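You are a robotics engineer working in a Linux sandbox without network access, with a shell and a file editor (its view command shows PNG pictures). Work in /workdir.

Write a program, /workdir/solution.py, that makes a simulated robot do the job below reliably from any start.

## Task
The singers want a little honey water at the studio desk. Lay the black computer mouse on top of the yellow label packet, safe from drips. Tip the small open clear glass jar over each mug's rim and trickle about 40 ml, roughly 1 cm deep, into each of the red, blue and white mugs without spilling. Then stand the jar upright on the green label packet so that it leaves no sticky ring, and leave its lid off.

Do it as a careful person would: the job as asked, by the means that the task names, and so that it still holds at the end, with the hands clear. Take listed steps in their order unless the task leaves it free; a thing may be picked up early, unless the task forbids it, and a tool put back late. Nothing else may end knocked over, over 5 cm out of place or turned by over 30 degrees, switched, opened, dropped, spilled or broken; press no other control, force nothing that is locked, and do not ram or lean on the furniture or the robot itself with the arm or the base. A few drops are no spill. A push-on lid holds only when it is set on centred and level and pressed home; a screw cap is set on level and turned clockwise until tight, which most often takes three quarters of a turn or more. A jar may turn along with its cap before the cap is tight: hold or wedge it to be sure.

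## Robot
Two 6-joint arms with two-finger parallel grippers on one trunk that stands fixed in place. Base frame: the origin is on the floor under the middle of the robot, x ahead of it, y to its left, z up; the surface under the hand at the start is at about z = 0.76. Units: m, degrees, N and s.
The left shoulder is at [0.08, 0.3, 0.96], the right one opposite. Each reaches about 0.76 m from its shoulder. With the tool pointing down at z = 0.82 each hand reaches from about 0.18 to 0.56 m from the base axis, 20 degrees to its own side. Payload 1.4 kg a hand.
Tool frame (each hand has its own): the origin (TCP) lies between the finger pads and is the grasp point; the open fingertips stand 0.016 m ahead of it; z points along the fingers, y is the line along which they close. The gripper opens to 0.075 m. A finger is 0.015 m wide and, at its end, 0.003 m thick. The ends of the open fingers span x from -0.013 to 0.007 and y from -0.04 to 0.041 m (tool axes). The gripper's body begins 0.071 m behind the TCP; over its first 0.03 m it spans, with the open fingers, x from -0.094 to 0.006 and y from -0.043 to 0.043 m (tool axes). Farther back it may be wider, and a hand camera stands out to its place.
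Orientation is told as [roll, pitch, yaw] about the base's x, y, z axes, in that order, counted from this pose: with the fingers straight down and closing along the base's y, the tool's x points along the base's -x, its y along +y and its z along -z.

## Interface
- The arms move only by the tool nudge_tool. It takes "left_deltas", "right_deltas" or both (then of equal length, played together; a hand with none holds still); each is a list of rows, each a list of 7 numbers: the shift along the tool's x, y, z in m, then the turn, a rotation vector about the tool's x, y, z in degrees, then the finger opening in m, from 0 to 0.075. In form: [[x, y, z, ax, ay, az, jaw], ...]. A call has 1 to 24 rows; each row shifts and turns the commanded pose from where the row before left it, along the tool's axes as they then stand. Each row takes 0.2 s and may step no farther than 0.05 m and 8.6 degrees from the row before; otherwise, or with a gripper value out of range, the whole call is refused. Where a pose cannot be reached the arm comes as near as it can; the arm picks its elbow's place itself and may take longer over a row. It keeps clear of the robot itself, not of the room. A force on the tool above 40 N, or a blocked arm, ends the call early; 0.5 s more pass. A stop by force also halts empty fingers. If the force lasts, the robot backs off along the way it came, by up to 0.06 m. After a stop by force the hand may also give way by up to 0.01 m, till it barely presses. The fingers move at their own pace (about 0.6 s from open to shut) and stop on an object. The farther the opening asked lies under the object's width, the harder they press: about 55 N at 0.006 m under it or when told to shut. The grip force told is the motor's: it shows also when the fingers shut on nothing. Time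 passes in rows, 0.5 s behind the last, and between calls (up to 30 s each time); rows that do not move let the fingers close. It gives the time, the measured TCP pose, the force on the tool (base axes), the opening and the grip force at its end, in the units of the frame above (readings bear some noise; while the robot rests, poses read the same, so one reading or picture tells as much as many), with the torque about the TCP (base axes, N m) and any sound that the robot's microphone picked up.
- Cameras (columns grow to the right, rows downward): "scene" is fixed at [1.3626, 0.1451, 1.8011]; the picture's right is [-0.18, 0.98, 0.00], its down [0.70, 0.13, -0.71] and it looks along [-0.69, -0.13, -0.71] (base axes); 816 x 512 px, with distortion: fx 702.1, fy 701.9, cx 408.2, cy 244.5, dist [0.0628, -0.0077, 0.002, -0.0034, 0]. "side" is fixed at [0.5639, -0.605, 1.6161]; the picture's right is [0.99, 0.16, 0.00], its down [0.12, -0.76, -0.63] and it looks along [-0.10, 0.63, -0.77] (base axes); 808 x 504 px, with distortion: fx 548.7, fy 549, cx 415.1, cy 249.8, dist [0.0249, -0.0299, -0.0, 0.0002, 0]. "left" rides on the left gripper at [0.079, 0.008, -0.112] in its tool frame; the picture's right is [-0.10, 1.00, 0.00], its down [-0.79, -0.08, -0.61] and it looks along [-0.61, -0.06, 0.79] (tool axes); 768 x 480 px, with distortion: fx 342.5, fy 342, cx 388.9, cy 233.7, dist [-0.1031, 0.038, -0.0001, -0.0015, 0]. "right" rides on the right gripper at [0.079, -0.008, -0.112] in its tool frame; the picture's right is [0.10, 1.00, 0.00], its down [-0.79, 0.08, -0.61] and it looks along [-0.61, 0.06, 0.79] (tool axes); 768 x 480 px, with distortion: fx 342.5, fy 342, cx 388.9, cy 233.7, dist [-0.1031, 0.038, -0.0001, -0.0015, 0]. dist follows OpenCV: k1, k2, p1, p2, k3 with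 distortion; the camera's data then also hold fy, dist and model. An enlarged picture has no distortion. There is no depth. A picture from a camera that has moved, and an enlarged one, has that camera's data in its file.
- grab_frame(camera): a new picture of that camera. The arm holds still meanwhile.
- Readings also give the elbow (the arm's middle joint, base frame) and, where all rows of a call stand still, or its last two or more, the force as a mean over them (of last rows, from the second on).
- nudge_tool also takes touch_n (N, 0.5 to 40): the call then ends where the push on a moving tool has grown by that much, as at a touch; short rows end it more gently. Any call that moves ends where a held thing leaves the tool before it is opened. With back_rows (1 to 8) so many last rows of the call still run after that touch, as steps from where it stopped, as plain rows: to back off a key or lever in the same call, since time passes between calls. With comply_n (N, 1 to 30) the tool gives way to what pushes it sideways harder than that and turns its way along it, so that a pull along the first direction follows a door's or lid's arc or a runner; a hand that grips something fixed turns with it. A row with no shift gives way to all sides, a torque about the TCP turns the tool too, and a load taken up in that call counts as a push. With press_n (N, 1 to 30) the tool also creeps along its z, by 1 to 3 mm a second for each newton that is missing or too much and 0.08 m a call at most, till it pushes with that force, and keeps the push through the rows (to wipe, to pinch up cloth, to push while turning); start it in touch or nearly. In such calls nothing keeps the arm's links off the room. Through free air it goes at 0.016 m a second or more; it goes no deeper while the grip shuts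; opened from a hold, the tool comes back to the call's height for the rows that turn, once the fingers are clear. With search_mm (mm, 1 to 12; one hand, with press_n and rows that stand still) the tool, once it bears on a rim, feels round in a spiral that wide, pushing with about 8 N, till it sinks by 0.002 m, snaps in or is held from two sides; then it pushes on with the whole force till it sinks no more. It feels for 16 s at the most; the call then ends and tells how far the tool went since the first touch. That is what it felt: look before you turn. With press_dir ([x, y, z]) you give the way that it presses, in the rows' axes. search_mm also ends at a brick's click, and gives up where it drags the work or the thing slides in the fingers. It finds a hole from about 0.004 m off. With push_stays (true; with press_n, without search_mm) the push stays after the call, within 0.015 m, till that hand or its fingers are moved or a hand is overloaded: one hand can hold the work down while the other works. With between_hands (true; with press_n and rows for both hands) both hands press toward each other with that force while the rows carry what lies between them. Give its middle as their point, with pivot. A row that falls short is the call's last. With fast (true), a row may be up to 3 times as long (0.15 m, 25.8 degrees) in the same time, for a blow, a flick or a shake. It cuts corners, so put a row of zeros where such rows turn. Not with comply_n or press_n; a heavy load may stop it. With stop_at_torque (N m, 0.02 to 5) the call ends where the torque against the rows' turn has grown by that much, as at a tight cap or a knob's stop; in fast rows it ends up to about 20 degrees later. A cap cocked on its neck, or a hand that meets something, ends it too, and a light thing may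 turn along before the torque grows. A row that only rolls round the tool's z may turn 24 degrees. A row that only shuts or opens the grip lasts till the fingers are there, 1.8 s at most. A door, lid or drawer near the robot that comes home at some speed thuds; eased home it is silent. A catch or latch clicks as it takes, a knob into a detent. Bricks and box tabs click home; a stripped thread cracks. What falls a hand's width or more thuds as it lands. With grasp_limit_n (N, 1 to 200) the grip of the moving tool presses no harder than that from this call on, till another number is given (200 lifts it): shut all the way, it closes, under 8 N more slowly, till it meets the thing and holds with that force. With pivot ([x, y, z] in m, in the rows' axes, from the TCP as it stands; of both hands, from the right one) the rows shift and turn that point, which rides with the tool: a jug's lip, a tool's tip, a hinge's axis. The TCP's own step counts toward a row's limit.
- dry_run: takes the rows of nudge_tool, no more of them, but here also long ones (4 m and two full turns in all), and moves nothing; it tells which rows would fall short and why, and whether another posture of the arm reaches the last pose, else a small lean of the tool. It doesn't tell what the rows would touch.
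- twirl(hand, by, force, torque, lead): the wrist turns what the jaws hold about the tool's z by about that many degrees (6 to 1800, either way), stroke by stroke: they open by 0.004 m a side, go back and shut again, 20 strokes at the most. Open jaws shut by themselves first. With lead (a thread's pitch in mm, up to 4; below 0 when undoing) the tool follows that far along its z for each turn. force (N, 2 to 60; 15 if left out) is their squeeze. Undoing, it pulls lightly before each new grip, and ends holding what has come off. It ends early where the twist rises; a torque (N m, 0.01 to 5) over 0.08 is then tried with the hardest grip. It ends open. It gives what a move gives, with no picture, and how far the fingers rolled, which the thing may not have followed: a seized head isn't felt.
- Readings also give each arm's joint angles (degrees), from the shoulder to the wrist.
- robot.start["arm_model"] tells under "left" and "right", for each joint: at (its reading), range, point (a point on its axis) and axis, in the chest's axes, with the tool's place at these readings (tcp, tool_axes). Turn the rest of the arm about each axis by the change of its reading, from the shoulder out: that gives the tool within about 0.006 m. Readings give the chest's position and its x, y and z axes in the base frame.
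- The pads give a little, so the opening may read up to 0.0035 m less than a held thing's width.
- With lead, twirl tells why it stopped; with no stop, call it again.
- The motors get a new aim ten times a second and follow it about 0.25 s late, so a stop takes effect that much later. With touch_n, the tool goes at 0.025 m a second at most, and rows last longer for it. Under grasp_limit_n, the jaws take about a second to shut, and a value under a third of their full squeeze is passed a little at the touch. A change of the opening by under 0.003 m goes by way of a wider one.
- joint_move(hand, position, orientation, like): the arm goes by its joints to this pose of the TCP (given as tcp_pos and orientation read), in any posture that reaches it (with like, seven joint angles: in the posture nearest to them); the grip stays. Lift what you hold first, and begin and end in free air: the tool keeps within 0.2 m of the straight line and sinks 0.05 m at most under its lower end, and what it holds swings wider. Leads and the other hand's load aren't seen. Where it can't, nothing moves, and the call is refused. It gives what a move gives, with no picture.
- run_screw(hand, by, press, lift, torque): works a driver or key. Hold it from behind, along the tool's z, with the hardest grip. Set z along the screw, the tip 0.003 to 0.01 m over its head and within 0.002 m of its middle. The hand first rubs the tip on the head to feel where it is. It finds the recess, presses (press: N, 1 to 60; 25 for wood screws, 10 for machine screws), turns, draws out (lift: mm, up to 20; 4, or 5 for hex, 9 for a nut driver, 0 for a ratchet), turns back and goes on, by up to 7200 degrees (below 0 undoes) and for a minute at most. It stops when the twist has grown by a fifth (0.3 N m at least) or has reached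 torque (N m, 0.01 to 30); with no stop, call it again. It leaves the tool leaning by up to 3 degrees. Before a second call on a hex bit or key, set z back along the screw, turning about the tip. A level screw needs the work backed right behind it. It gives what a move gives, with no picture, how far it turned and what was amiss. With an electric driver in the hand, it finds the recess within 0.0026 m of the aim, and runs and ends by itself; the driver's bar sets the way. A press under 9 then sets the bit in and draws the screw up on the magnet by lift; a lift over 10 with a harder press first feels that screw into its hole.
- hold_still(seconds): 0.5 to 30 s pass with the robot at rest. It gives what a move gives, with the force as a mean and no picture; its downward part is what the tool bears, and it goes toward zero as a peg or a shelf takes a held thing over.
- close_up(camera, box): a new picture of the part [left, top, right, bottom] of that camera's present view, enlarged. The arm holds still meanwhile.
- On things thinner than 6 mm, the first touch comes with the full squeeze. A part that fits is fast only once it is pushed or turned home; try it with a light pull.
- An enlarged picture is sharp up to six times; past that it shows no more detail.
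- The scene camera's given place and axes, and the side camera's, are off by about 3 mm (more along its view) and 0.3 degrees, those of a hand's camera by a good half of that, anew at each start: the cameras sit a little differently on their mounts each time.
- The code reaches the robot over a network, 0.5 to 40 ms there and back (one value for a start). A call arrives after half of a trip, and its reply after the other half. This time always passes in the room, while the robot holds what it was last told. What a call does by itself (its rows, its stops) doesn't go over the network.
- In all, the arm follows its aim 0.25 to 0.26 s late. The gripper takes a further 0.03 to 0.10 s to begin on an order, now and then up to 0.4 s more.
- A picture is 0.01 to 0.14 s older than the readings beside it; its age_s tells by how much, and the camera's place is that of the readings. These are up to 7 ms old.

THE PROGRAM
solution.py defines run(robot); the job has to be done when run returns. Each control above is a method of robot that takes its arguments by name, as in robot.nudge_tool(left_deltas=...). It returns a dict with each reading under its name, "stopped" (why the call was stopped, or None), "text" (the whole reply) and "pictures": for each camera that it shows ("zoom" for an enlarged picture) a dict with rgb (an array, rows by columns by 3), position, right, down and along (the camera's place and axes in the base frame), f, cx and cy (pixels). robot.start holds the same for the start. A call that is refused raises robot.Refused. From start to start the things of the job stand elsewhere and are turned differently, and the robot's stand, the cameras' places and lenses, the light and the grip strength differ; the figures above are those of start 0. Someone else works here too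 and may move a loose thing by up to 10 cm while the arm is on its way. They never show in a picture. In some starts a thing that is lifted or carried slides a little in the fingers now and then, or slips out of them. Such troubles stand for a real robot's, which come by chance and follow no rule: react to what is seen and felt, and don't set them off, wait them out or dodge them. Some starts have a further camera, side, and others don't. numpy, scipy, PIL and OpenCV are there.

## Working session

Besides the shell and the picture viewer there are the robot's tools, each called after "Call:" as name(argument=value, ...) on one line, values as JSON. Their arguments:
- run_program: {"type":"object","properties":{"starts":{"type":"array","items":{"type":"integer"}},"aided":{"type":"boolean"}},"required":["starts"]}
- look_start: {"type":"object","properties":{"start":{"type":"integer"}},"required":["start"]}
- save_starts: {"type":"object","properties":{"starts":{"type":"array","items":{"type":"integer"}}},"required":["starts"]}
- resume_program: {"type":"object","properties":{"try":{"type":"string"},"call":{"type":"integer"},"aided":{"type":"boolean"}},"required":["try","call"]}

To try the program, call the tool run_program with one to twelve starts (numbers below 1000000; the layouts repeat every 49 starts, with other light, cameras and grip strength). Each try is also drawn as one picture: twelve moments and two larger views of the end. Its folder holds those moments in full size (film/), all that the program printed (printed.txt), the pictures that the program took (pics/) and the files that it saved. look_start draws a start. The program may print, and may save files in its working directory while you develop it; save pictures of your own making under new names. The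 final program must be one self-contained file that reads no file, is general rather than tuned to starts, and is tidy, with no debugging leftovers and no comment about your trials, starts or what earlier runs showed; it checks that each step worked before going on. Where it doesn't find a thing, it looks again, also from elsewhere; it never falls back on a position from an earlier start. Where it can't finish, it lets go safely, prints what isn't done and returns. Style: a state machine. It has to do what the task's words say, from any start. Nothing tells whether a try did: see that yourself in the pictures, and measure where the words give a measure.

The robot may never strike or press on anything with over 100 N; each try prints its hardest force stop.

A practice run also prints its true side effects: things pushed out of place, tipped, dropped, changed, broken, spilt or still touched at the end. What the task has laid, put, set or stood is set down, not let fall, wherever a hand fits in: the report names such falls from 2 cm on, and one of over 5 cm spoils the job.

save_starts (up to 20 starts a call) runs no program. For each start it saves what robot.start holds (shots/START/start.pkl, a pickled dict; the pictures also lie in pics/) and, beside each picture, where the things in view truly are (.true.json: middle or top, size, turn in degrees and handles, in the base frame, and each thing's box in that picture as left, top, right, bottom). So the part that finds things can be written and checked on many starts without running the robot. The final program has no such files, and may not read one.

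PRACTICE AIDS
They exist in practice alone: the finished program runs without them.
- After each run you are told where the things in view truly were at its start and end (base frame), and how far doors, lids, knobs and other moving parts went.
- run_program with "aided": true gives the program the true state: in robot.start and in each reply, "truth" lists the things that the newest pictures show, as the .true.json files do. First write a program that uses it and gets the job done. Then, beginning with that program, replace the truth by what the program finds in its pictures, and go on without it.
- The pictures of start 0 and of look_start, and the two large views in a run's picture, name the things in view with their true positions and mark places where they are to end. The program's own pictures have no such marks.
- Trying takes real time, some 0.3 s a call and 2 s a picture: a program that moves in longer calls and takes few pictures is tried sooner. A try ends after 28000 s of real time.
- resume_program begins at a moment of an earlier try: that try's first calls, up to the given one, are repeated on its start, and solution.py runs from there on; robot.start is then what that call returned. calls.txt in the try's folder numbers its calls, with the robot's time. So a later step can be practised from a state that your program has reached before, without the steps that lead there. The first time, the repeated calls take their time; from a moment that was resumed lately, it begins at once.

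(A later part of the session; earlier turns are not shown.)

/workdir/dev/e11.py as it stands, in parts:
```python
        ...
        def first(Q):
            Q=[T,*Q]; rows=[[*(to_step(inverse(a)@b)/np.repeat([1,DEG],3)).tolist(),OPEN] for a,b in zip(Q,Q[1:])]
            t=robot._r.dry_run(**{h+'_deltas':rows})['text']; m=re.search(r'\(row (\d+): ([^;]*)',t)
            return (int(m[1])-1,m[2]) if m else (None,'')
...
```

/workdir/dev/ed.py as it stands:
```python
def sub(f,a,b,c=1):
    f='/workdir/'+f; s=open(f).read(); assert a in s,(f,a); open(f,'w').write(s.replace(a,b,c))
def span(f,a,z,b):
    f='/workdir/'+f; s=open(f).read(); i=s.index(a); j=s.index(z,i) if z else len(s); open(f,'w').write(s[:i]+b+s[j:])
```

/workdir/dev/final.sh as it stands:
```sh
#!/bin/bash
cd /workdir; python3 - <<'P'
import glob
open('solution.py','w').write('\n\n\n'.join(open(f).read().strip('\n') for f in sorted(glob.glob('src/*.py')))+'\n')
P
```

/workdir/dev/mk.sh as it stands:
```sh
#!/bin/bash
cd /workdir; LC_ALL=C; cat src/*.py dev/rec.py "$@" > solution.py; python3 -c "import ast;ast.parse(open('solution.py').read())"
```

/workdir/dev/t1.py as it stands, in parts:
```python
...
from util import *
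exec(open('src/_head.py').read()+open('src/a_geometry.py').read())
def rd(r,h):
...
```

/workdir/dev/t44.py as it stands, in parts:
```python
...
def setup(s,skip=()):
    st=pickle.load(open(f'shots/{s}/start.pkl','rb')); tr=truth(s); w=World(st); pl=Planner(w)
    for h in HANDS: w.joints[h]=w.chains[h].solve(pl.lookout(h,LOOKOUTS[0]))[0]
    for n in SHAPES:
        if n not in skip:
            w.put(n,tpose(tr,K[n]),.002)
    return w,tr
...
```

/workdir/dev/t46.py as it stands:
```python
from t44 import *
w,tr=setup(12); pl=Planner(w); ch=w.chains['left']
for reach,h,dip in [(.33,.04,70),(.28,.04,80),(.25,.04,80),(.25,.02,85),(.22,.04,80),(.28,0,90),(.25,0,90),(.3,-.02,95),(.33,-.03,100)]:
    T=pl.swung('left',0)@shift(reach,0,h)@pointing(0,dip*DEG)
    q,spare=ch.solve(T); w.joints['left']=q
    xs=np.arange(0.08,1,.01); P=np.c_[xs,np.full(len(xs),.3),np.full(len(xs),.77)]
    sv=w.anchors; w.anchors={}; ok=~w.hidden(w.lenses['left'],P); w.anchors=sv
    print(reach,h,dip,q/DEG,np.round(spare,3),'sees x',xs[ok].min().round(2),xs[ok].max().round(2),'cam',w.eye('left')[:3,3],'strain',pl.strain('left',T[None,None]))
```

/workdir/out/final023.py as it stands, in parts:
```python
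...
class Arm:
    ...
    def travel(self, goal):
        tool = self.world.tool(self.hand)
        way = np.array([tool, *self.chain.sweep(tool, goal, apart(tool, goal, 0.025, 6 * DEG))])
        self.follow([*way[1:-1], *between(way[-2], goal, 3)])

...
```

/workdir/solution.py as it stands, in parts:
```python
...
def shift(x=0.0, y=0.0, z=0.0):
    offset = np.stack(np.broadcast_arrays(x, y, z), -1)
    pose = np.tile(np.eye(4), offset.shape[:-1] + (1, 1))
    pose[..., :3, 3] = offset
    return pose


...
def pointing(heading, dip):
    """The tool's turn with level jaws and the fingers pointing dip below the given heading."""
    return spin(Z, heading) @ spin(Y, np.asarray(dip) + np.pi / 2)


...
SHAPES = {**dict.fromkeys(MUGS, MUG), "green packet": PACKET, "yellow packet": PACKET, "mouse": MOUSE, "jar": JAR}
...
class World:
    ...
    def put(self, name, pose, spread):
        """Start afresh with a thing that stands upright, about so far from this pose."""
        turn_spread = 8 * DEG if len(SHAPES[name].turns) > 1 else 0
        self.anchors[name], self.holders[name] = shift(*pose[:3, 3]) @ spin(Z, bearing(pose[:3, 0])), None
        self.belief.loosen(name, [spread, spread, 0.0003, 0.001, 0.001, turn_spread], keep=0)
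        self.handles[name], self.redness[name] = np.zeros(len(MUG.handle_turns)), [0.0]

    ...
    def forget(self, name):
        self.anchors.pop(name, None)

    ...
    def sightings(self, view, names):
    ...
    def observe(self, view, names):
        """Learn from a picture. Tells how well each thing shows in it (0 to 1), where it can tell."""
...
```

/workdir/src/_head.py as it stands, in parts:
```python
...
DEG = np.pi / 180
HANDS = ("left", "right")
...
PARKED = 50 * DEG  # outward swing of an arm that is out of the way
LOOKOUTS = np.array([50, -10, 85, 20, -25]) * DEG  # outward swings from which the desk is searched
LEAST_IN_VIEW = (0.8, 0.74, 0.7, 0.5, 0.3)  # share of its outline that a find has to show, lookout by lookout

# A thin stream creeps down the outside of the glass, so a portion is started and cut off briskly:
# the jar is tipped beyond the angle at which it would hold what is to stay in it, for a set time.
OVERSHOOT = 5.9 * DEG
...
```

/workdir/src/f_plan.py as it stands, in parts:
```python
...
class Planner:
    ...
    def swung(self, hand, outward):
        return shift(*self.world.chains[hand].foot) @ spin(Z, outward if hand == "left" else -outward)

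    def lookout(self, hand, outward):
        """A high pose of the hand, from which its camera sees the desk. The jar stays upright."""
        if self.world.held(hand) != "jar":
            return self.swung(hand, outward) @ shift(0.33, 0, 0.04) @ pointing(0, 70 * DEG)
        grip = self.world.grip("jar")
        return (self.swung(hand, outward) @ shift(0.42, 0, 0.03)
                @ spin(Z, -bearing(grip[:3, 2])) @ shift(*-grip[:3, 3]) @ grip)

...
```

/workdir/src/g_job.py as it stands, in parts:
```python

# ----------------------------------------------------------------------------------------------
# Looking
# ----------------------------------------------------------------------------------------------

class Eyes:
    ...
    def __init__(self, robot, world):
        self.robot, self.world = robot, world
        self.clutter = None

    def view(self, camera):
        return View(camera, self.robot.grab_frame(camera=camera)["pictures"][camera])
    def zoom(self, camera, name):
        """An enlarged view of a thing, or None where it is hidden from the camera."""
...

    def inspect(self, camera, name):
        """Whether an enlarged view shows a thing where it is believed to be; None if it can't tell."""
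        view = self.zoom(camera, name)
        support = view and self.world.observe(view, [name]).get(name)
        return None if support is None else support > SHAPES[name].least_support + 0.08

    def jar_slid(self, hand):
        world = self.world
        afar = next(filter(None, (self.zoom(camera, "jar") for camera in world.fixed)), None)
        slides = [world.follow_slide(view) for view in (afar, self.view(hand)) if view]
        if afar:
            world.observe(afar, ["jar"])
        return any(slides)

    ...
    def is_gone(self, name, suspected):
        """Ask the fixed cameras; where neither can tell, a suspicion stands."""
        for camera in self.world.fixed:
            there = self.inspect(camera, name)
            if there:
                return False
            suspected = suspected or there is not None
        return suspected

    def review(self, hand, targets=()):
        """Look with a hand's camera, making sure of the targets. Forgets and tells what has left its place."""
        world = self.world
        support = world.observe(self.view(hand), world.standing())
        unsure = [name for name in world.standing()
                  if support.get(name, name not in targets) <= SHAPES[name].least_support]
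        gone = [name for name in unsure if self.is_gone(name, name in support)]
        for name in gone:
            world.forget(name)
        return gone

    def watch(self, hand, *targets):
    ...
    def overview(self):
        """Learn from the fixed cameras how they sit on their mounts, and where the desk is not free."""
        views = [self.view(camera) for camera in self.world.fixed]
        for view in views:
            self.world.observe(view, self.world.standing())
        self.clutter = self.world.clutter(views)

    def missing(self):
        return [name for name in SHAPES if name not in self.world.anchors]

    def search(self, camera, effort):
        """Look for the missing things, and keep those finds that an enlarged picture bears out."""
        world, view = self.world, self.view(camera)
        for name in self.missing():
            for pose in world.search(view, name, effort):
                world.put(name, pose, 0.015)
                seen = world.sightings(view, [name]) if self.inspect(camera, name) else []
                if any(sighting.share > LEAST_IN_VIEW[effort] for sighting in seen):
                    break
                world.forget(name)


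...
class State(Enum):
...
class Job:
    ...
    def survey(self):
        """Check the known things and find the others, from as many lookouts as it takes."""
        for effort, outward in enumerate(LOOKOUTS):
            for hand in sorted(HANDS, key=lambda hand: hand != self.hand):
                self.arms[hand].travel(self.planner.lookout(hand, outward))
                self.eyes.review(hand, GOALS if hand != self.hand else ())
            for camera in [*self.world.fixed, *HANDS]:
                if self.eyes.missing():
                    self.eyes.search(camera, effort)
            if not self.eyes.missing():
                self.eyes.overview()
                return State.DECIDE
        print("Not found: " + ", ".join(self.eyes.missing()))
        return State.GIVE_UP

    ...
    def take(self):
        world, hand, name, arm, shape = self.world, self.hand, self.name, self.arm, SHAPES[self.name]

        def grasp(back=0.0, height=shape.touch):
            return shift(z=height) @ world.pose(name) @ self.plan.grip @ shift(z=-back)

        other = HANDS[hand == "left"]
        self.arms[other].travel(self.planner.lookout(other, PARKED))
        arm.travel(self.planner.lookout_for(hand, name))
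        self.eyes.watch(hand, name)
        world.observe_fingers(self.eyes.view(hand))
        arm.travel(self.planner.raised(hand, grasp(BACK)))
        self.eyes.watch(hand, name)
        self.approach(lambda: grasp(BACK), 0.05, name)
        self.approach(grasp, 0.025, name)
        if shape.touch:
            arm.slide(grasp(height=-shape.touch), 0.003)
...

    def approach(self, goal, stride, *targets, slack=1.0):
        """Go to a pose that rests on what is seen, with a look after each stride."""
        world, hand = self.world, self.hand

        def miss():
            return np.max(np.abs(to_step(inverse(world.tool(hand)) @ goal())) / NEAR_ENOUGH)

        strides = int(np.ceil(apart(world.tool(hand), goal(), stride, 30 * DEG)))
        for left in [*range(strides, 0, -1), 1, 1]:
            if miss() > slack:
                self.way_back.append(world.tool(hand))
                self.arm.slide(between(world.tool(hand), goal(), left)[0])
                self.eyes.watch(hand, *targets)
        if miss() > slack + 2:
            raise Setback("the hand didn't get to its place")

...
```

```bash
cd /workdir/dev && python3 - <<'E'
from ed import *
span('src/_head.py','LOOKOUTS =','''
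# A thin stream''','''
# From where the hands search the desk: the arms' outward swing, and whether they look close to the robot.
LOOKOUTS = [(PARKED, False), (-10 * DEG, False), (10 * DEG, True),
            (85 * DEG, False), (20 * DEG, False), (-25 * DEG, True)]
''')
sub('src/f_plan.py','def lookout(self, hand, outward):','def lookout(self, hand, outward, close=False):')
sub('src/f_plan.py','''            return self.swung(hand, outward) @ shift(0.33, 0, 0.04) @ pointing(0, 70 * DEG)
''','''            reach, height, dip = (0.21, -0.01, 95 * DEG) if close else (0.33, 0.04, 70 * DEG)
            return self.swung(hand, outward) @ shift(reach, 0, height) @ pointing(0, dip)
''')
sub('src/g_job.py','for effort, outward in enumerate(LOOKOUTS):','for effort, lookout in enumerate(LOOKOUTS):')
sub('src/g_job.py','self.planner.lookout(hand, outward))','self.planner.lookout(hand, *lookout))')
sub('src/g_job.py','''        self.clutter = None
''','''        self.clutter = None
        self.vacated = {name: [] for name in SHAPES}  # the places at which a thing turned out not to be
''')
sub('src/g_job.py','''        for name in gone:
            world.forget(name)
''','''        for name in gone:
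            self.vacated[name].append(world.pose(name)[:3, 3])
            world.forget(name)
''')
span('src/g_job.py','''    def inspect(self, camera, name):''','''    def jar_slid''','''    def misfit(self, camera, name):
        """How badly an enlarged view shows a thing where it is believed to be (up to 1 will do), or None."""
        view = self.zoom(camera, name)
        support = view and self.world.observe(view, [name]).get(name)
        return None if support is None else (1 - support) / (0.92 - SHAPES[name].least_support)

''')
sub('src/g_job.py','''            there = self.inspect(camera, name)
            if there:
                return False
            suspected = suspected or there is not None
''','''            misfit = self.misfit(camera, name)
            if misfit is not None and misfit < 1:
                return False
            suspected = suspected or misfit is not None
''')
span('src/g_job.py','''    def search(self, camera, effort):''','''

# ------''','''    def bears_out(self, view, name, effort):
        """Whether a find stands. The less of it is in view, the better that has to fit, and the more
        often its place has turned out empty, the longer the search has to go on elsewhere first."""
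        misfit = self.misfit(view.camera, name)
        in_view = sum(sighting.share for sighting in self.world.sightings(view, [name]))
        letdowns = sum(np.linalg.norm(self.world.pose(name)[:3, 3] - place) < 0.012 for place in self.vacated[name])
        return misfit is not None and misfit < in_view and letdowns <= effort

    def search(self, camera, effort):
        """Look for the missing things, and keep those finds that an enlarged picture bears out."""
        view = self.view(camera)
        for name in self.missing():
            for pose in self.world.search(view, name, effort):
                self.world.put(name, pose, 0.015)
                if self.bears_out(view, name, effort):
                    break
                self.world.forget(name)
''')
E
cd .. && grep -n "inspect\|LOOKOUTS\|LEAST_IN" src/*.py dev/j1.py; awk 'length>120{print FILENAME": "FNR}' src/*.py; sed -i 's/LOOKOUTS\[0\])/PARKED)/' dev/t44.py; sed -i 's/for reach,h,dip in .*/for reach,h,dip in [(.21,-.01,95)]:/' dev/t46.py; python3 dev/t46.py; python3 -m pyflakes solution.py 2>&1 | head -3; dev/mk.sh dev/j1.py; sed -n 48,62p src/_head.py
```

```text
src/_head.py:57:LOOKOUTS = [(PARKED, False), (-10 * DEG, False), (10 * DEG, True),
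src/g_job.py:178:        for effort, lookout in enumerate(LOOKOUTS):
0.21 -0.01 95 [  0.01 -88.82  97.56  86.26   0.     0.01] 0.176 sees x 0.19 0.54 cam [0.2  0.31 1.07] strain [0.]
python3.13: No module named pyflakes
IN_GRIP = np.array([1, 0, 1, 0, 1, 0])  # the shifts and turns, in tool axes, that the jaws leave a thing

# The ways of the hands.
CRUISE_Z = DESK_Z + 0.127  # hands and loads travel above this height
BACK = 0.045  # an open hand comes and goes along its fingers for this far
NEAR_ENOUGH = np.array([0.004, 0.002, 0.004, 2 * DEG, 2 * DEG, 2 * DEG])  # in tool axes
PARKED = 50 * DEG  # outward swing of an arm that is out of the way

# From where the hands search the desk: the arms' outward swing, and whether they look close to the robot.
LOOKOUTS = [(PARKED, False), (-10 * DEG, False), (10 * DEG, True),
            (85 * DEG, False), (20 * DEG, False), (-25 * DEG, True)]

# A thin stream creeps down the outside of the glass, so a portion is started and cut off briskly:
# the jar is tipped beyond the angle at which it would hold what is to stay in it, for a set time.
OVERSHOOT = 5.9 * DEG
```

```bash
cd /workdir/dev && python3 - <<'E'
from ed import *
sub('src/g_job.py','''                self.eyes.overview()
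                return State.DECIDE''','''                self.eyes.overview()
                if effort:
                    self.park_idle_arm()
                return State.DECIDE''')
sub('src/g_job.py','''        other = HANDS[hand == "left"]
        self.arms[other].travel(self.planner.lookout(other, PARKED))
''','''        self.park_idle_arm()
''')
sub('src/g_job.py','''    def approach(self, goal''','''    def park_idle_arm(self):
        idle = HANDS[self.hand == "left"]
        self.arms[idle].travel(self.planner.lookout(idle, PARKED))

    def approach(self, goal''')
E
cd ..; dev/mk.sh dev/j1.py; sed -n 92,200p src/f_plan.py
```

```text
    def site_costs(self, hand, name, places, grips):
        """The cost of taking a thing up at each place, or of leaving it there, with each grip."""
        world = self.world
        places, grips = np.broadcast_arrays(places, grips)
        tools = places @ grips
        backs = tools @ shift(z=-BACK)
        loaded = stretch(tools, self.raised(hand, tools, name, grips), 6)
        empty = stretch(backs, tools, 4)[:, 1:3], stretch(backs, self.raised(hand, backs), 5)
        ways = np.concatenate([loaded, *empty], 1)
        costs = self.strain(hand, ways)
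        open_ = np.isfinite(costs)
        if open_.any():
            costs[open_] += self.crowding(hand, ways[open_], name)
            load = carry((loaded @ inverse(grips)[:, None])[open_], SHAPES[name].balls[:, :3])
            for other in world.standing():
                if other != name and SHAPES[other] is not PACKET:
                    costs[open_] += shortfall(world.distance(other, load).min((1, 2)), 0.008, -0.012)
        return costs

    def setting(self, hand, name, grip, place=None):
        """The cost of the best way to leave a thing at a place (or on its packet), and its pose in that frame."""
        leans = [0, -4 * DEG, 4 * DEG] if self.world.held(hand) else [0]
        along, turn, lean = grid([0, -0.012, 0.012], np.arange(0, 360, 5) * DEG, leans)
        spots = shift(along) @ spin(Z, turn) @ grip @ spin(Y, lean) @ inverse(grip)
        costs = (self.site_costs(hand, name, (self.world.goal(name) if place is None else place) @ spots, grip)
                 + 80 * np.abs(along) + np.abs(lean) / DEG + 2 * (name == "mouse") * np.cos(turn) ** 2)
        return costs.min(), spots[np.argmin(costs)]

    def overhang(self, tools, clutter):
        """The cost of each tool pose for bringing the hand's body low over what else lies on the desk."""
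        body = np.array(GRIPPER.body)
        centres = carry(stretch(tools @ shift(z=-BACK), tools, 3), body[:, :3])
        aside = KDTree(clutter[:, :2]).query(centres[..., :2])[0] - 0.004
        room = (prism_distance(aside, centres[..., 2], 0, DESK_Z + CLUTTER_HEIGHT) - body[:, 3]).min((1, 2))
        return 10 * shortfall(room, 0.035, -0.04)

    def plan_mouse(self, clutter):
        """The best way to take the mouse to its packet: across its waist, with the fingertips on the desk."""
        end, skew, roll, dip = (DEG * angle for angle in grid([-90, 90], range(-12, 13, 6), range(-6, 7, 3),
                                                              range(40, 101, 5)))
        grips = spin(Z, end + skew) @ spin(X, roll) @ pointing(0, dip) @ shift(z=-0.008)
        grips = shift(z=-lowest(grips, self.hand_balls[self.hand_balls[:, 3] == 0])) @ grips
        awkwardness = (skew / (8 * DEG)) ** 2 + (roll / (2.5 * DEG)) ** 2 + ((dip - 75 * DEG) / (30 * DEG)) ** 2
        awkwardness += self.overhang(self.world.pose("mouse") @ grips, clutter)
        best = Plan()
        for hand in HANDS:
            costs = self.site_costs(hand, "mouse", self.world.pose("mouse"), grips) + awkwardness
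            for k in np.argsort(costs)[:25]:
                if costs[k] < best.cost:
                    plan = Plan(costs[k] + self.setting(hand, "mouse", grips[k])[0], hand, grips[k])
                    best = min(best, plan, key=lambda plan: plan.cost)
        return best

    def pour_poses(self, hand, mug, grip, pour, tilts):
        """Tool poses with the lip over the mug and all above the rims, and how far they are short of its middle."""
        side, forward, heading = (np.asarray(value)[..., None] for value in pour)
        chain, centre = self.world.chains[hand], self.world.pose(mug)[:3, 3]
        jars = (shift(*centre) @ spin(Z, bearing(centre - chain.foot) + side * heading)
                @ shift(-0.004) @ spin(Y, tilts) @ shift(-JAR.lip_radius, 0, -JAR.height)
                @ spin(Z, side * (forward - np.pi / 2) - bearing(grip[:3, 2])))
        low = np.minimum(lowest(jars, JAR.balls), lowest(jars @ grip, self.hand_balls))
        floor = np.interp(tilts, [0, 45 * DEG], [CRUISE_Z, centre[2] + MUG.height + RIM_GAP])
        return chain.drawn_in(shift(z=floor - low) @ jars @ grip)

    def pour_costs(self, hand, mug, grip, content, pours):
        """The cost of pouring a portion of the content in each way. The stream has to miss the lower finger."""
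        pours = Pour(*np.atleast_1d(*pours))
        tilts = np.r_[np.linspace(0, JAR.brim_tilt(content), 4), JAR.brim_tilt(content - PORTION) + OVERSHOOT]
        ways, short = self.pour_poses(hand, mug, grip, pours, tilts)
        stream = spin(Z, bearing(grip[:3, 2]) + pours.side * (np.pi / 2 - pours.forward)) @ shift(0.038, 0, 0.093)
        gaps = np.linalg.norm(stream[:, None, :3, 3] - carry(grip, GRIPPER.crests(JAR.width)), axis=2).min(1)
        return (self.strain(hand, ways) + shortfall(gaps, 0.016, 0.005) + shortfall(-short[:, 3:].max(1), 0, -0.025)
                + np.abs(pours.forward - 15 * DEG) / (10 * DEG) + ((pours.heading - 95 * DEG) / (70 * DEG)) ** 2)

    def pouring(self, hand, mug, grip, content):
        """The cost of the best way to pour into a mug, and that way."""
        pours = Pour(*grid([1, -1], np.r_[-3:16:3, 22, 30] * DEG, np.arange(20, 171, 6) * DEG))
        costs = self.pour_costs(hand, mug, grip, content, pours)
        return costs.min(), Pour(*(value[np.argmin(costs)] for value in pours))

    def plan_jar(self, mugs, content):
        """The first leg of the best way to serve the mugs. Where no grip reaches all, the jar is gripped anew."""
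        options = []
        for hand in HANDS:
            for height, dip, cost in JAR_GRIPS:
                grips = shift(z=height) @ pointing(np.arange(0, 360, 4) * DEG, dip) @ shift(z=-0.004)
                taking = self.site_costs(hand, "jar", self.world.pose("jar"), grips)
                taking += 0.3 * self.world.chains[hand].solve(self.world.pose("jar") @ grips)[0][:, 4] ** 2
                grip = grips[np.argmin(taking)]
                pours = [self.pouring(hand, mug, grip, content - k * PORTION)[0] for k, mug in enumerate(mugs)]
                sites = {False: taking.min() + cost / 2, True: self.setting(hand, "jar", grip)[0] + cost / 2}
                options.append((hand, grip, pours, sites))

        def best_leg(served, on_packet):
            return min((Plan(sites[on_packet] + sum(pours[served:count]) + sites[to_packet] + cost,
                             hand, grip, count, to_packet)
                        for hand, grip, pours, sites in options for (count, to_packet), cost in to_go.items()),
                       key=lambda plan: plan.cost)

        to_go = {(len(mugs), True): 0.0}
        for served in reversed(range(len(mugs))):
            for on_packet in (True, False):
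                to_go[served, on_packet] = best_leg(served, on_packet).cost + REGRIP_COST + EARLY_COST * on_packet
        return best_leg(0, False)
```

Call:
run_program(starts=[12,41,988], aided=true)

```text
start 12: the program ran to its end; ended at 231 s after 186 calls; force stops 0; side effects: none; picture: runs/032_start12/film.png
truly, at the start (base frame, m): computer mouse middle [0.337, 0.532, 0.777], turned 19.0 degrees; label packet middle [0.289, 0.276, 0.77], turned 73.0 degrees; honey jar middle [0.396, 0.177, 0.808], turned -95.0 degrees; mug middle [0.489, 0.438, 0.807], turned 117.0 degrees; mug middle [0.612, 0.252, 0.807], turned 97.0 degrees; mug middle [0.533, 0.086, 0.807], turned 87.0 degrees; label packet middle [0.412, 0.346, 0.77], turned 131.0 degrees; enter key middle [0.093, 0.65, 0.779], slid to -0.0 (shut 0.0, open 0.002); keyboard d five key middle [0.33, 0.736, 0.8], turned to -0.0 degrees (shut 0.0, open 2.0); keyboard c five key middle [0.317, 0.761, 0.8], turned to -0.0 degrees (shut 0.0, open 2.0); keyboard a four key middle [0.277, 0.789, 0.8], turned to -0.0 degrees (shut 0.0, open 2.0); keyboard b four key middle [0.302, 0.776, 0.8], turned to -0.0 degrees (shut 0.0, open 2.0); keyboard e five key middle [0.355, 0.723, 0.8], turned to -0.0 degrees (shut 0.0, open 2.0); keyboard f five key middle [0.37, 0.708, 0.8], turned to -0.0 degrees (shut 0.0, open 2.0); keyboard g five key middle [0.383, 0.683, 0.8], turned to -0.0 degrees (shut 0.0, open 2.0); keyboard g four key middle [0.26, 0.807, 0.8], turned to -0.0 degrees (shut 0.0, open 2.0)
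truly, at the end (base frame, m): computer mouse middle [0.291, 0.279, 0.797], turned -17.0 degrees; label packet middle [0.289, 0.277, 0.77], turned 73.0 degrees; honey jar middle [0.413, 0.347, 0.828], turned -162.0 degrees; mug middle [0.489, 0.438, 0.807], turned 117.0 degrees; mug middle [0.612, 0.252, 0.807], turned 97.0 degrees; mug middle [0.533, 0.086, 0.807], turned 87.0 degrees; label packet middle [0.412, 0.346, 0.77], turned 131.0 degrees; keyboard a five key middle [0.401, 0.666, 0.8], turned to -0.0 degrees (shut 0.0, open 2.0); keyboard g five key middle [0.383, 0.683, 0.8], turned to -0.0 degrees (shut 0.0, open 2.0); keyboard b five key middle [0.426, 0.652, 0.8], turned to -0.0 degrees (shut 0.0, open 2.0); keyboard f five key middle [0.37, 0.708, 0.8], turned to -0.0 degrees (shut 0.0, open 2.0); keyboard e five key middle [0.355, 0.723, 0.8], turned to -0.0 degrees (shut 0.0, open 2.0); keyboard c six key middle [0.446, 0.64, 0.8], turned to -0.0 degrees (shut 0.0, open 2.0); keyboard d five key middle [0.33, 0.736, 0.8], turned to -0.0 degrees (shut 0.0, open 2.0); keyboard g sharp five key middle [0.42, 0.703, 0.808], turned to -0.0 degrees (shut 0.0, open 2.0); keyboard a sharp five key middle [0.438, 0.685, 0.808], turned to -0.0 degrees (shut 0.0, open 2.0)
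truly, parts that move: enter key slides from 0 (shut) to 2 (open) mm: -0 at the start, -0 to -0 on the way, -0 at the end; keyboard d five key turns from 0 (shut) to 2 (open) degrees: -0 at the start, -0 to -0 on the way, -0 at the end; keyboard c five key turns from 0 (shut) to 2 (open) degrees: -0 at the start, -0 to -0 on the way, -0 at the end; keyboard a four key turns from 0 (shut) to 2 (open) degrees: -0 at the start, -0 to -0 on the way, -0 at the end; keyboard b four key turns from 0 (shut) to 2 (open) degrees: -0 at the start, -0 to -0 on the way, -0 at the end; keyboard e five key turns from 0 (shut) to 2 (open) degrees: -0 at the start, -0 to -0 on the way, -0 at the end; keyboard f five key turns from 0 (shut) to 2 (open) degrees: -0 at the start, -0 to -0 on the way, -0 at the end; keyboard g five key turns from 0 (shut) to 2 (open) degrees: -0 at the start, -0 to -0 on the way, -0 at the end

start 41: the program ran to its end; ended at 183 s after 148 calls; force stops 0; side effects: none; picture: runs/032_start41/film.png
truly, at the start (base frame, m): computer mouse middle [0.257, 0.576, 0.777], turned 164.0 degrees; label packet middle [0.236, 0.328, 0.77], turned -150.0 degrees; honey jar middle [0.409, 0.407, 0.808], turned -2.0 degrees; mug middle [0.501, 0.531, 0.807], turned 35.0 degrees; mug middle [0.622, 0.328, 0.807], turned 38.0 degrees; mug middle [0.544, 0.089, 0.807], turned 60.0 degrees; label packet middle [0.495, 0.339, 0.77], turned 45.0 degrees; enter key middle [0.093, 0.65, 0.779], slid to -0.0 (shut 0.0, open 0.002); keyboard d five key middle [0.33, 0.736, 0.8], turned to -0.0 degrees (shut 0.0, open 2.0); keyboard a four key middle [0.277, 0.789, 0.8], turned to -0.0 degrees (shut 0.0, open 2.0); keyboard c five key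 middle [0.317, 0.761, 0.8], turned to -0.0 degrees (shut 0.0, open 2.0); keyboard b four key middle [0.302, 0.776, 0.8], turned to -0.0 degrees (shut 0.0, open 2.0); keyboard g four key middle [0.26, 0.807, 0.8], turned to -0.0 degrees (shut 0.0, open 2.0); keyboard e five key middle [0.355, 0.723, 0.8], turned to -0.0 degrees (shut 0.0, open 2.0); keyboard f five key middle [0.37, 0.708, 0.8], turned to -0.0 degrees (shut 0.0, open 2.0); keyboard g five key middle [0.383, 0.683, 0.8], turned to -0.0 degrees (shut 0.0, open 2.0)
truly, at the end (base frame, m): computer mouse middle [0.237, 0.33, 0.797], turned 119.0 degrees; label packet middle [0.235, 0.33, 0.77], turned -150.0 degrees; honey jar middle [0.497, 0.34, 0.828], turned 47.0 degrees; mug middle [0.501, 0.531, 0.807], turned 35.0 degrees; mug middle [0.622, 0.328, 0.807], turned 38.0 degrees; mug middle [0.544, 0.089, 0.807], turned 60.0 degrees; label packet middle [0.495, 0.339, 0.77], turned 45.0 degrees; keyboard g five key middle [0.383, 0.683, 0.8], turned to -0.0 degrees (shut 0.0, open 2.0); keyboard a five key middle [0.401, 0.666, 0.8], turned to -0.0 degrees (shut 0.0, open 2.0); keyboard f five key middle [0.37, 0.708, 0.8], turned to -0.0 degrees (shut 0.0, open 2.0); keyboard b five key middle [0.426, 0.652, 0.8], turned to -0.0 degrees (shut 0.0, open 2.0); keyboard e five key middle [0.355, 0.723, 0.8], turned to -0.0 degrees (shut 0.0, open 2.0); keyboard d five key middle [0.33, 0.736, 0.8], turned to -0.0 degrees (shut 0.0, open 2.0); keyboard c six key middle [0.446, 0.64, 0.8], turned to -0.0 degrees (shut 0.0, open 2.0); keyboard g sharp five key middle [0.42, 0.703, 0.808], turned to -0.0 degrees (shut 0.0, open 2.0); keyboard f sharp five key middle [0.403, 0.72, 0.808], turned to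 -0.0 degrees (shut 0.0, open 2.0)
truly, parts that move: enter key slides from 0 (shut) to 2 (open) mm: -0 at the start, -0 to -0 on the way, -0 at the end; keyboard d five key turns from 0 (shut) to 2 (open) degrees: -0 at the start, -0 to -0 on the way, -0 at the end; keyboard a four key turns from 0 (shut) to 2 (open) degrees: -0 at the start, -0 to -0 on the way, -0 at the end; keyboard c five key turns from 0 (shut) to 2 (open) degrees: -0 at the start, -0 to -0 on the way, -0 at the end; keyboard b four key turns from 0 (shut) to 2 (open) degrees: -0 at the start, -0 to -0 on the way, -0 at the end; keyboard g four key turns from 0 (shut) to 2 (open) degrees: -0 at the start, -0 to -0 on the way, -0 at the end; keyboard e five key turns from 0 (shut) to 2 (open) degrees: -0 at the start, -0 to -0 on the way, -0 at the end; keyboard f five key turns from 0 (shut) to 2 (open) degrees: -0 at the start, -0 to -0 on the way, -0 at the end

start 988: the program ran to its end; ended at 212 s after 162 calls; force stops 0; side effects: none; picture: runs/032_start988/film.png
truly, at the start (base frame, m): computer mouse middle [0.587, 0.245, 0.777], turned 4.0 degrees; label packet middle [0.382, 0.079, 0.77], turned -16.0 degrees; honey jar middle [0.361, -0.05, 0.808], turned -33.0 degrees; mug middle [0.634, 0.067, 0.807], turned -170.0 degrees; mug middle [0.62, -0.215, 0.807], turned 154.0 degrees; mug middle [0.442, -0.216, 0.807], turned -145.0 degrees; label packet middle [0.562, -0.06, 0.77], turned 132.0 degrees; enter key middle [0.476, 0.444, 0.779], slid to -0.0 (shut 0.0, open 0.002); lid middle [0.6, -0.35, 0.767], turned -90.0 degrees; space key middle [0.443, 0.591, 0.779], slid to -0.0 (shut 0.0, open 0.002); computer keyboard middle [0.485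, 0.58, 0.772], turned -90.0 degrees; keyboard d five key middle [0.704, 0.337, 0.8], turned to -0.0 degrees (shut 0.0, open 2.0); keyboard g five key middle [0.704, 0.262, 0.8], turned to -0.0 degrees (shut 0.0, open 2.0); keyboard a five key middle [0.704, 0.237, 0.8], turned to -0.0 degrees (shut 0.0, open 2.0); keyboard e five key middle [0.713, 0.31, 0.8], turned to -0.0 degrees (shut 0.0, open 2.0); keyboard f five key middle [0.713, 0.289, 0.8], turned to -0.0 degrees (shut 0.0, open 2.0)
truly, at the end (base frame, m): computer mouse middle [0.385, 0.078, 0.797], turned 69.0 degrees; label packet middle [0.382, 0.076, 0.77], turned -15.0 degrees; honey jar middle [0.563, -0.059, 0.828], turned -96.0 degrees; mug middle [0.634, 0.067, 0.807], turned -170.0 degrees; mug middle [0.62, -0.215, 0.807], turned 154.0 degrees; mug middle [0.442, -0.216, 0.807], turned -145.0 degrees; label packet middle [0.562, -0.06, 0.77], turned 132.0 degrees; space key middle [0.443, 0.591, 0.779], slid to -0.0 (shut 0.0, open 0.002); computer keyboard middle [0.485, 0.58, 0.772], turned -90.0 degrees; enter key middle [0.476, 0.444, 0.779], slid to -0.0 (shut 0.0, open 0.002); lid middle [0.6, -0.35, 0.767], turned -90.0 degrees
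truly, parts that move: enter key slides from 0 (shut) to 2 (open) mm: -0 at the start, -0 to -0 on the way, -0 at the end; space key slides from 0 (shut) to 2 (open) mm: -0 at the start, -0 to -0 on the way, -0 at the end; keyboard d five key turns from 0 (shut) to 2 (open) degrees: -0 at the start, -0 to -0 on the way, -0 at the end; keyboard g five key turns from 0 (shut) to 2 (open) degrees: -0 at the start, -0 to -0 on the way, -0 at the end; keyboard a five key turns from 0 (shut) to 2 (open) degrees: -0 at the start, -0 to -0 on the way, -0 at the end; keyboard e five key turns from 0 (shut) to 2 (open) degrees: -0 at the start, -0 to -0 on the way, -0 at the end; keyboard f five key turns from 0 (shut) to 2 (open) degrees: -0 at the start, -0 to -0 on the way, -0 at the end; keyboard b five key turns from 0 (shut) to 2 (open) degrees: -0 at the start, -0 to -0 on the way, -0 at the end
```

```bash
cd /workdir && for s in 12 41 988; do echo; echo START $s; grep -E "search|^[A-Z]|^== (take|recover)|^plan" runs/032_start$s/printed.txt | cut -c1-36 | tr '\n' ';'; done; echo; grep -E "^[0-9]+ [LR] .* 950\]" runs/032_start12/printed.txt | head -4; dev/final.sh; rm -rf src_bak028; cp -r src src_bak033; python3 - <<'E'
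import ast,re
s=open('solution.py').read(); t=ast.parse(s)
defs={n.name for n in ast.walk(t) if isinstance(n,(ast.FunctionDef,ast.ClassDef))}|{x.id for n in t.body if isinstance(n,ast.Assign) for y in n.targets for x in ast.walk(y) if isinstance(x,ast.Name)}
print('unused',[d for d in defs if len(re.findall(r'\b'+d+r'\b',s))<2], len(s.splitlines()),'lines', re.findall(r'open\(|truth|pickle|print\(',s))
E
```

```text
START 12
NO SIDE;  7 search scene 1 0 [(542, 64), (62;  8 search scene 2 0 [(622, 228), (3;  9 search scene 3 0 [(366, 716), (1;  11 search scene g 0 [(470, 360), (;  11 search scene y 0 [(794, 428), (;  15 search scene m 0 [(338, 528), (;  16 search scene j 0 [(382, 444), (;  19 search left 3 0 [(482, 436), (4;  20 search left g 0 [];  20 search left y 0 [(694, 396), (7;  25 search right g 0 [];  25 search right y 0 [];  31 search scene g 1 [(410, 344), (;  32 search scene y 1 [(786, 428), (;  39 search left y 1 [(718, 380), (7;  46 search right y 1 [(790, 404), (;  59 search scene y 2 [(778, 444), (;  67 search left y 2 [(286, 276), (2;plan mouse 2.5 left [75.  0.  0.];== take 73 left mouse [];plan jar 0.2 left 46 3 True;== take 109 left jar ['red', 'blue',;The job is done.;
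START 41
NO SIDE;  7 search scene 1 0 [(494, 508), (6;  8 search scene 2 0 [(614, 304), (5;  9 search scene 3 0 [(542, 64), (48;  10 search scene g 0 [(502, 328), (;  11 search scene y 0 [(246, 320), (;  12 search scene m 0 [(270, 564), (;  13 search scene j 0 [(418, 396), (;plan mouse 2.8 left [90.  0.  0.];== take 18 left mouse [];plan jar 0.1 left 46 3 True;== take 57 left jar ['red', 'blue', ;The job is done.;
START 988
NO SIDE;  7 search scene 1 0 [(450, -203), (;  8 search scene 2 0 [(634, -219), (;  9 search scene 3 0 [(650, 76), (25;  10 search scene g 0 [(562, -55), (;  11 search scene y 0 [(378, 84), (3;  12 search scene m 0 [(586, 252), (;  13 search scene j 0 [(358, -43), (;plan mouse 6.1 left [59.9  3.   6. ];== take 18 left mouse [];plan jar 0.9 right 46 3 True;== take 58 right jar ['red', 'blue',;The job is done.;
53 L 55.0 [266 336 950] e [-1.7 -2.  -0.1] 0.2 o75.0 F3 
55 R 57.9 [ 266 -336  950] e [ 1.   1.6 -0.8] 0.7 o75.0 F4 
unused ['__getitem__'] 1668 lines ['print(', 'print(', 'print(']
```

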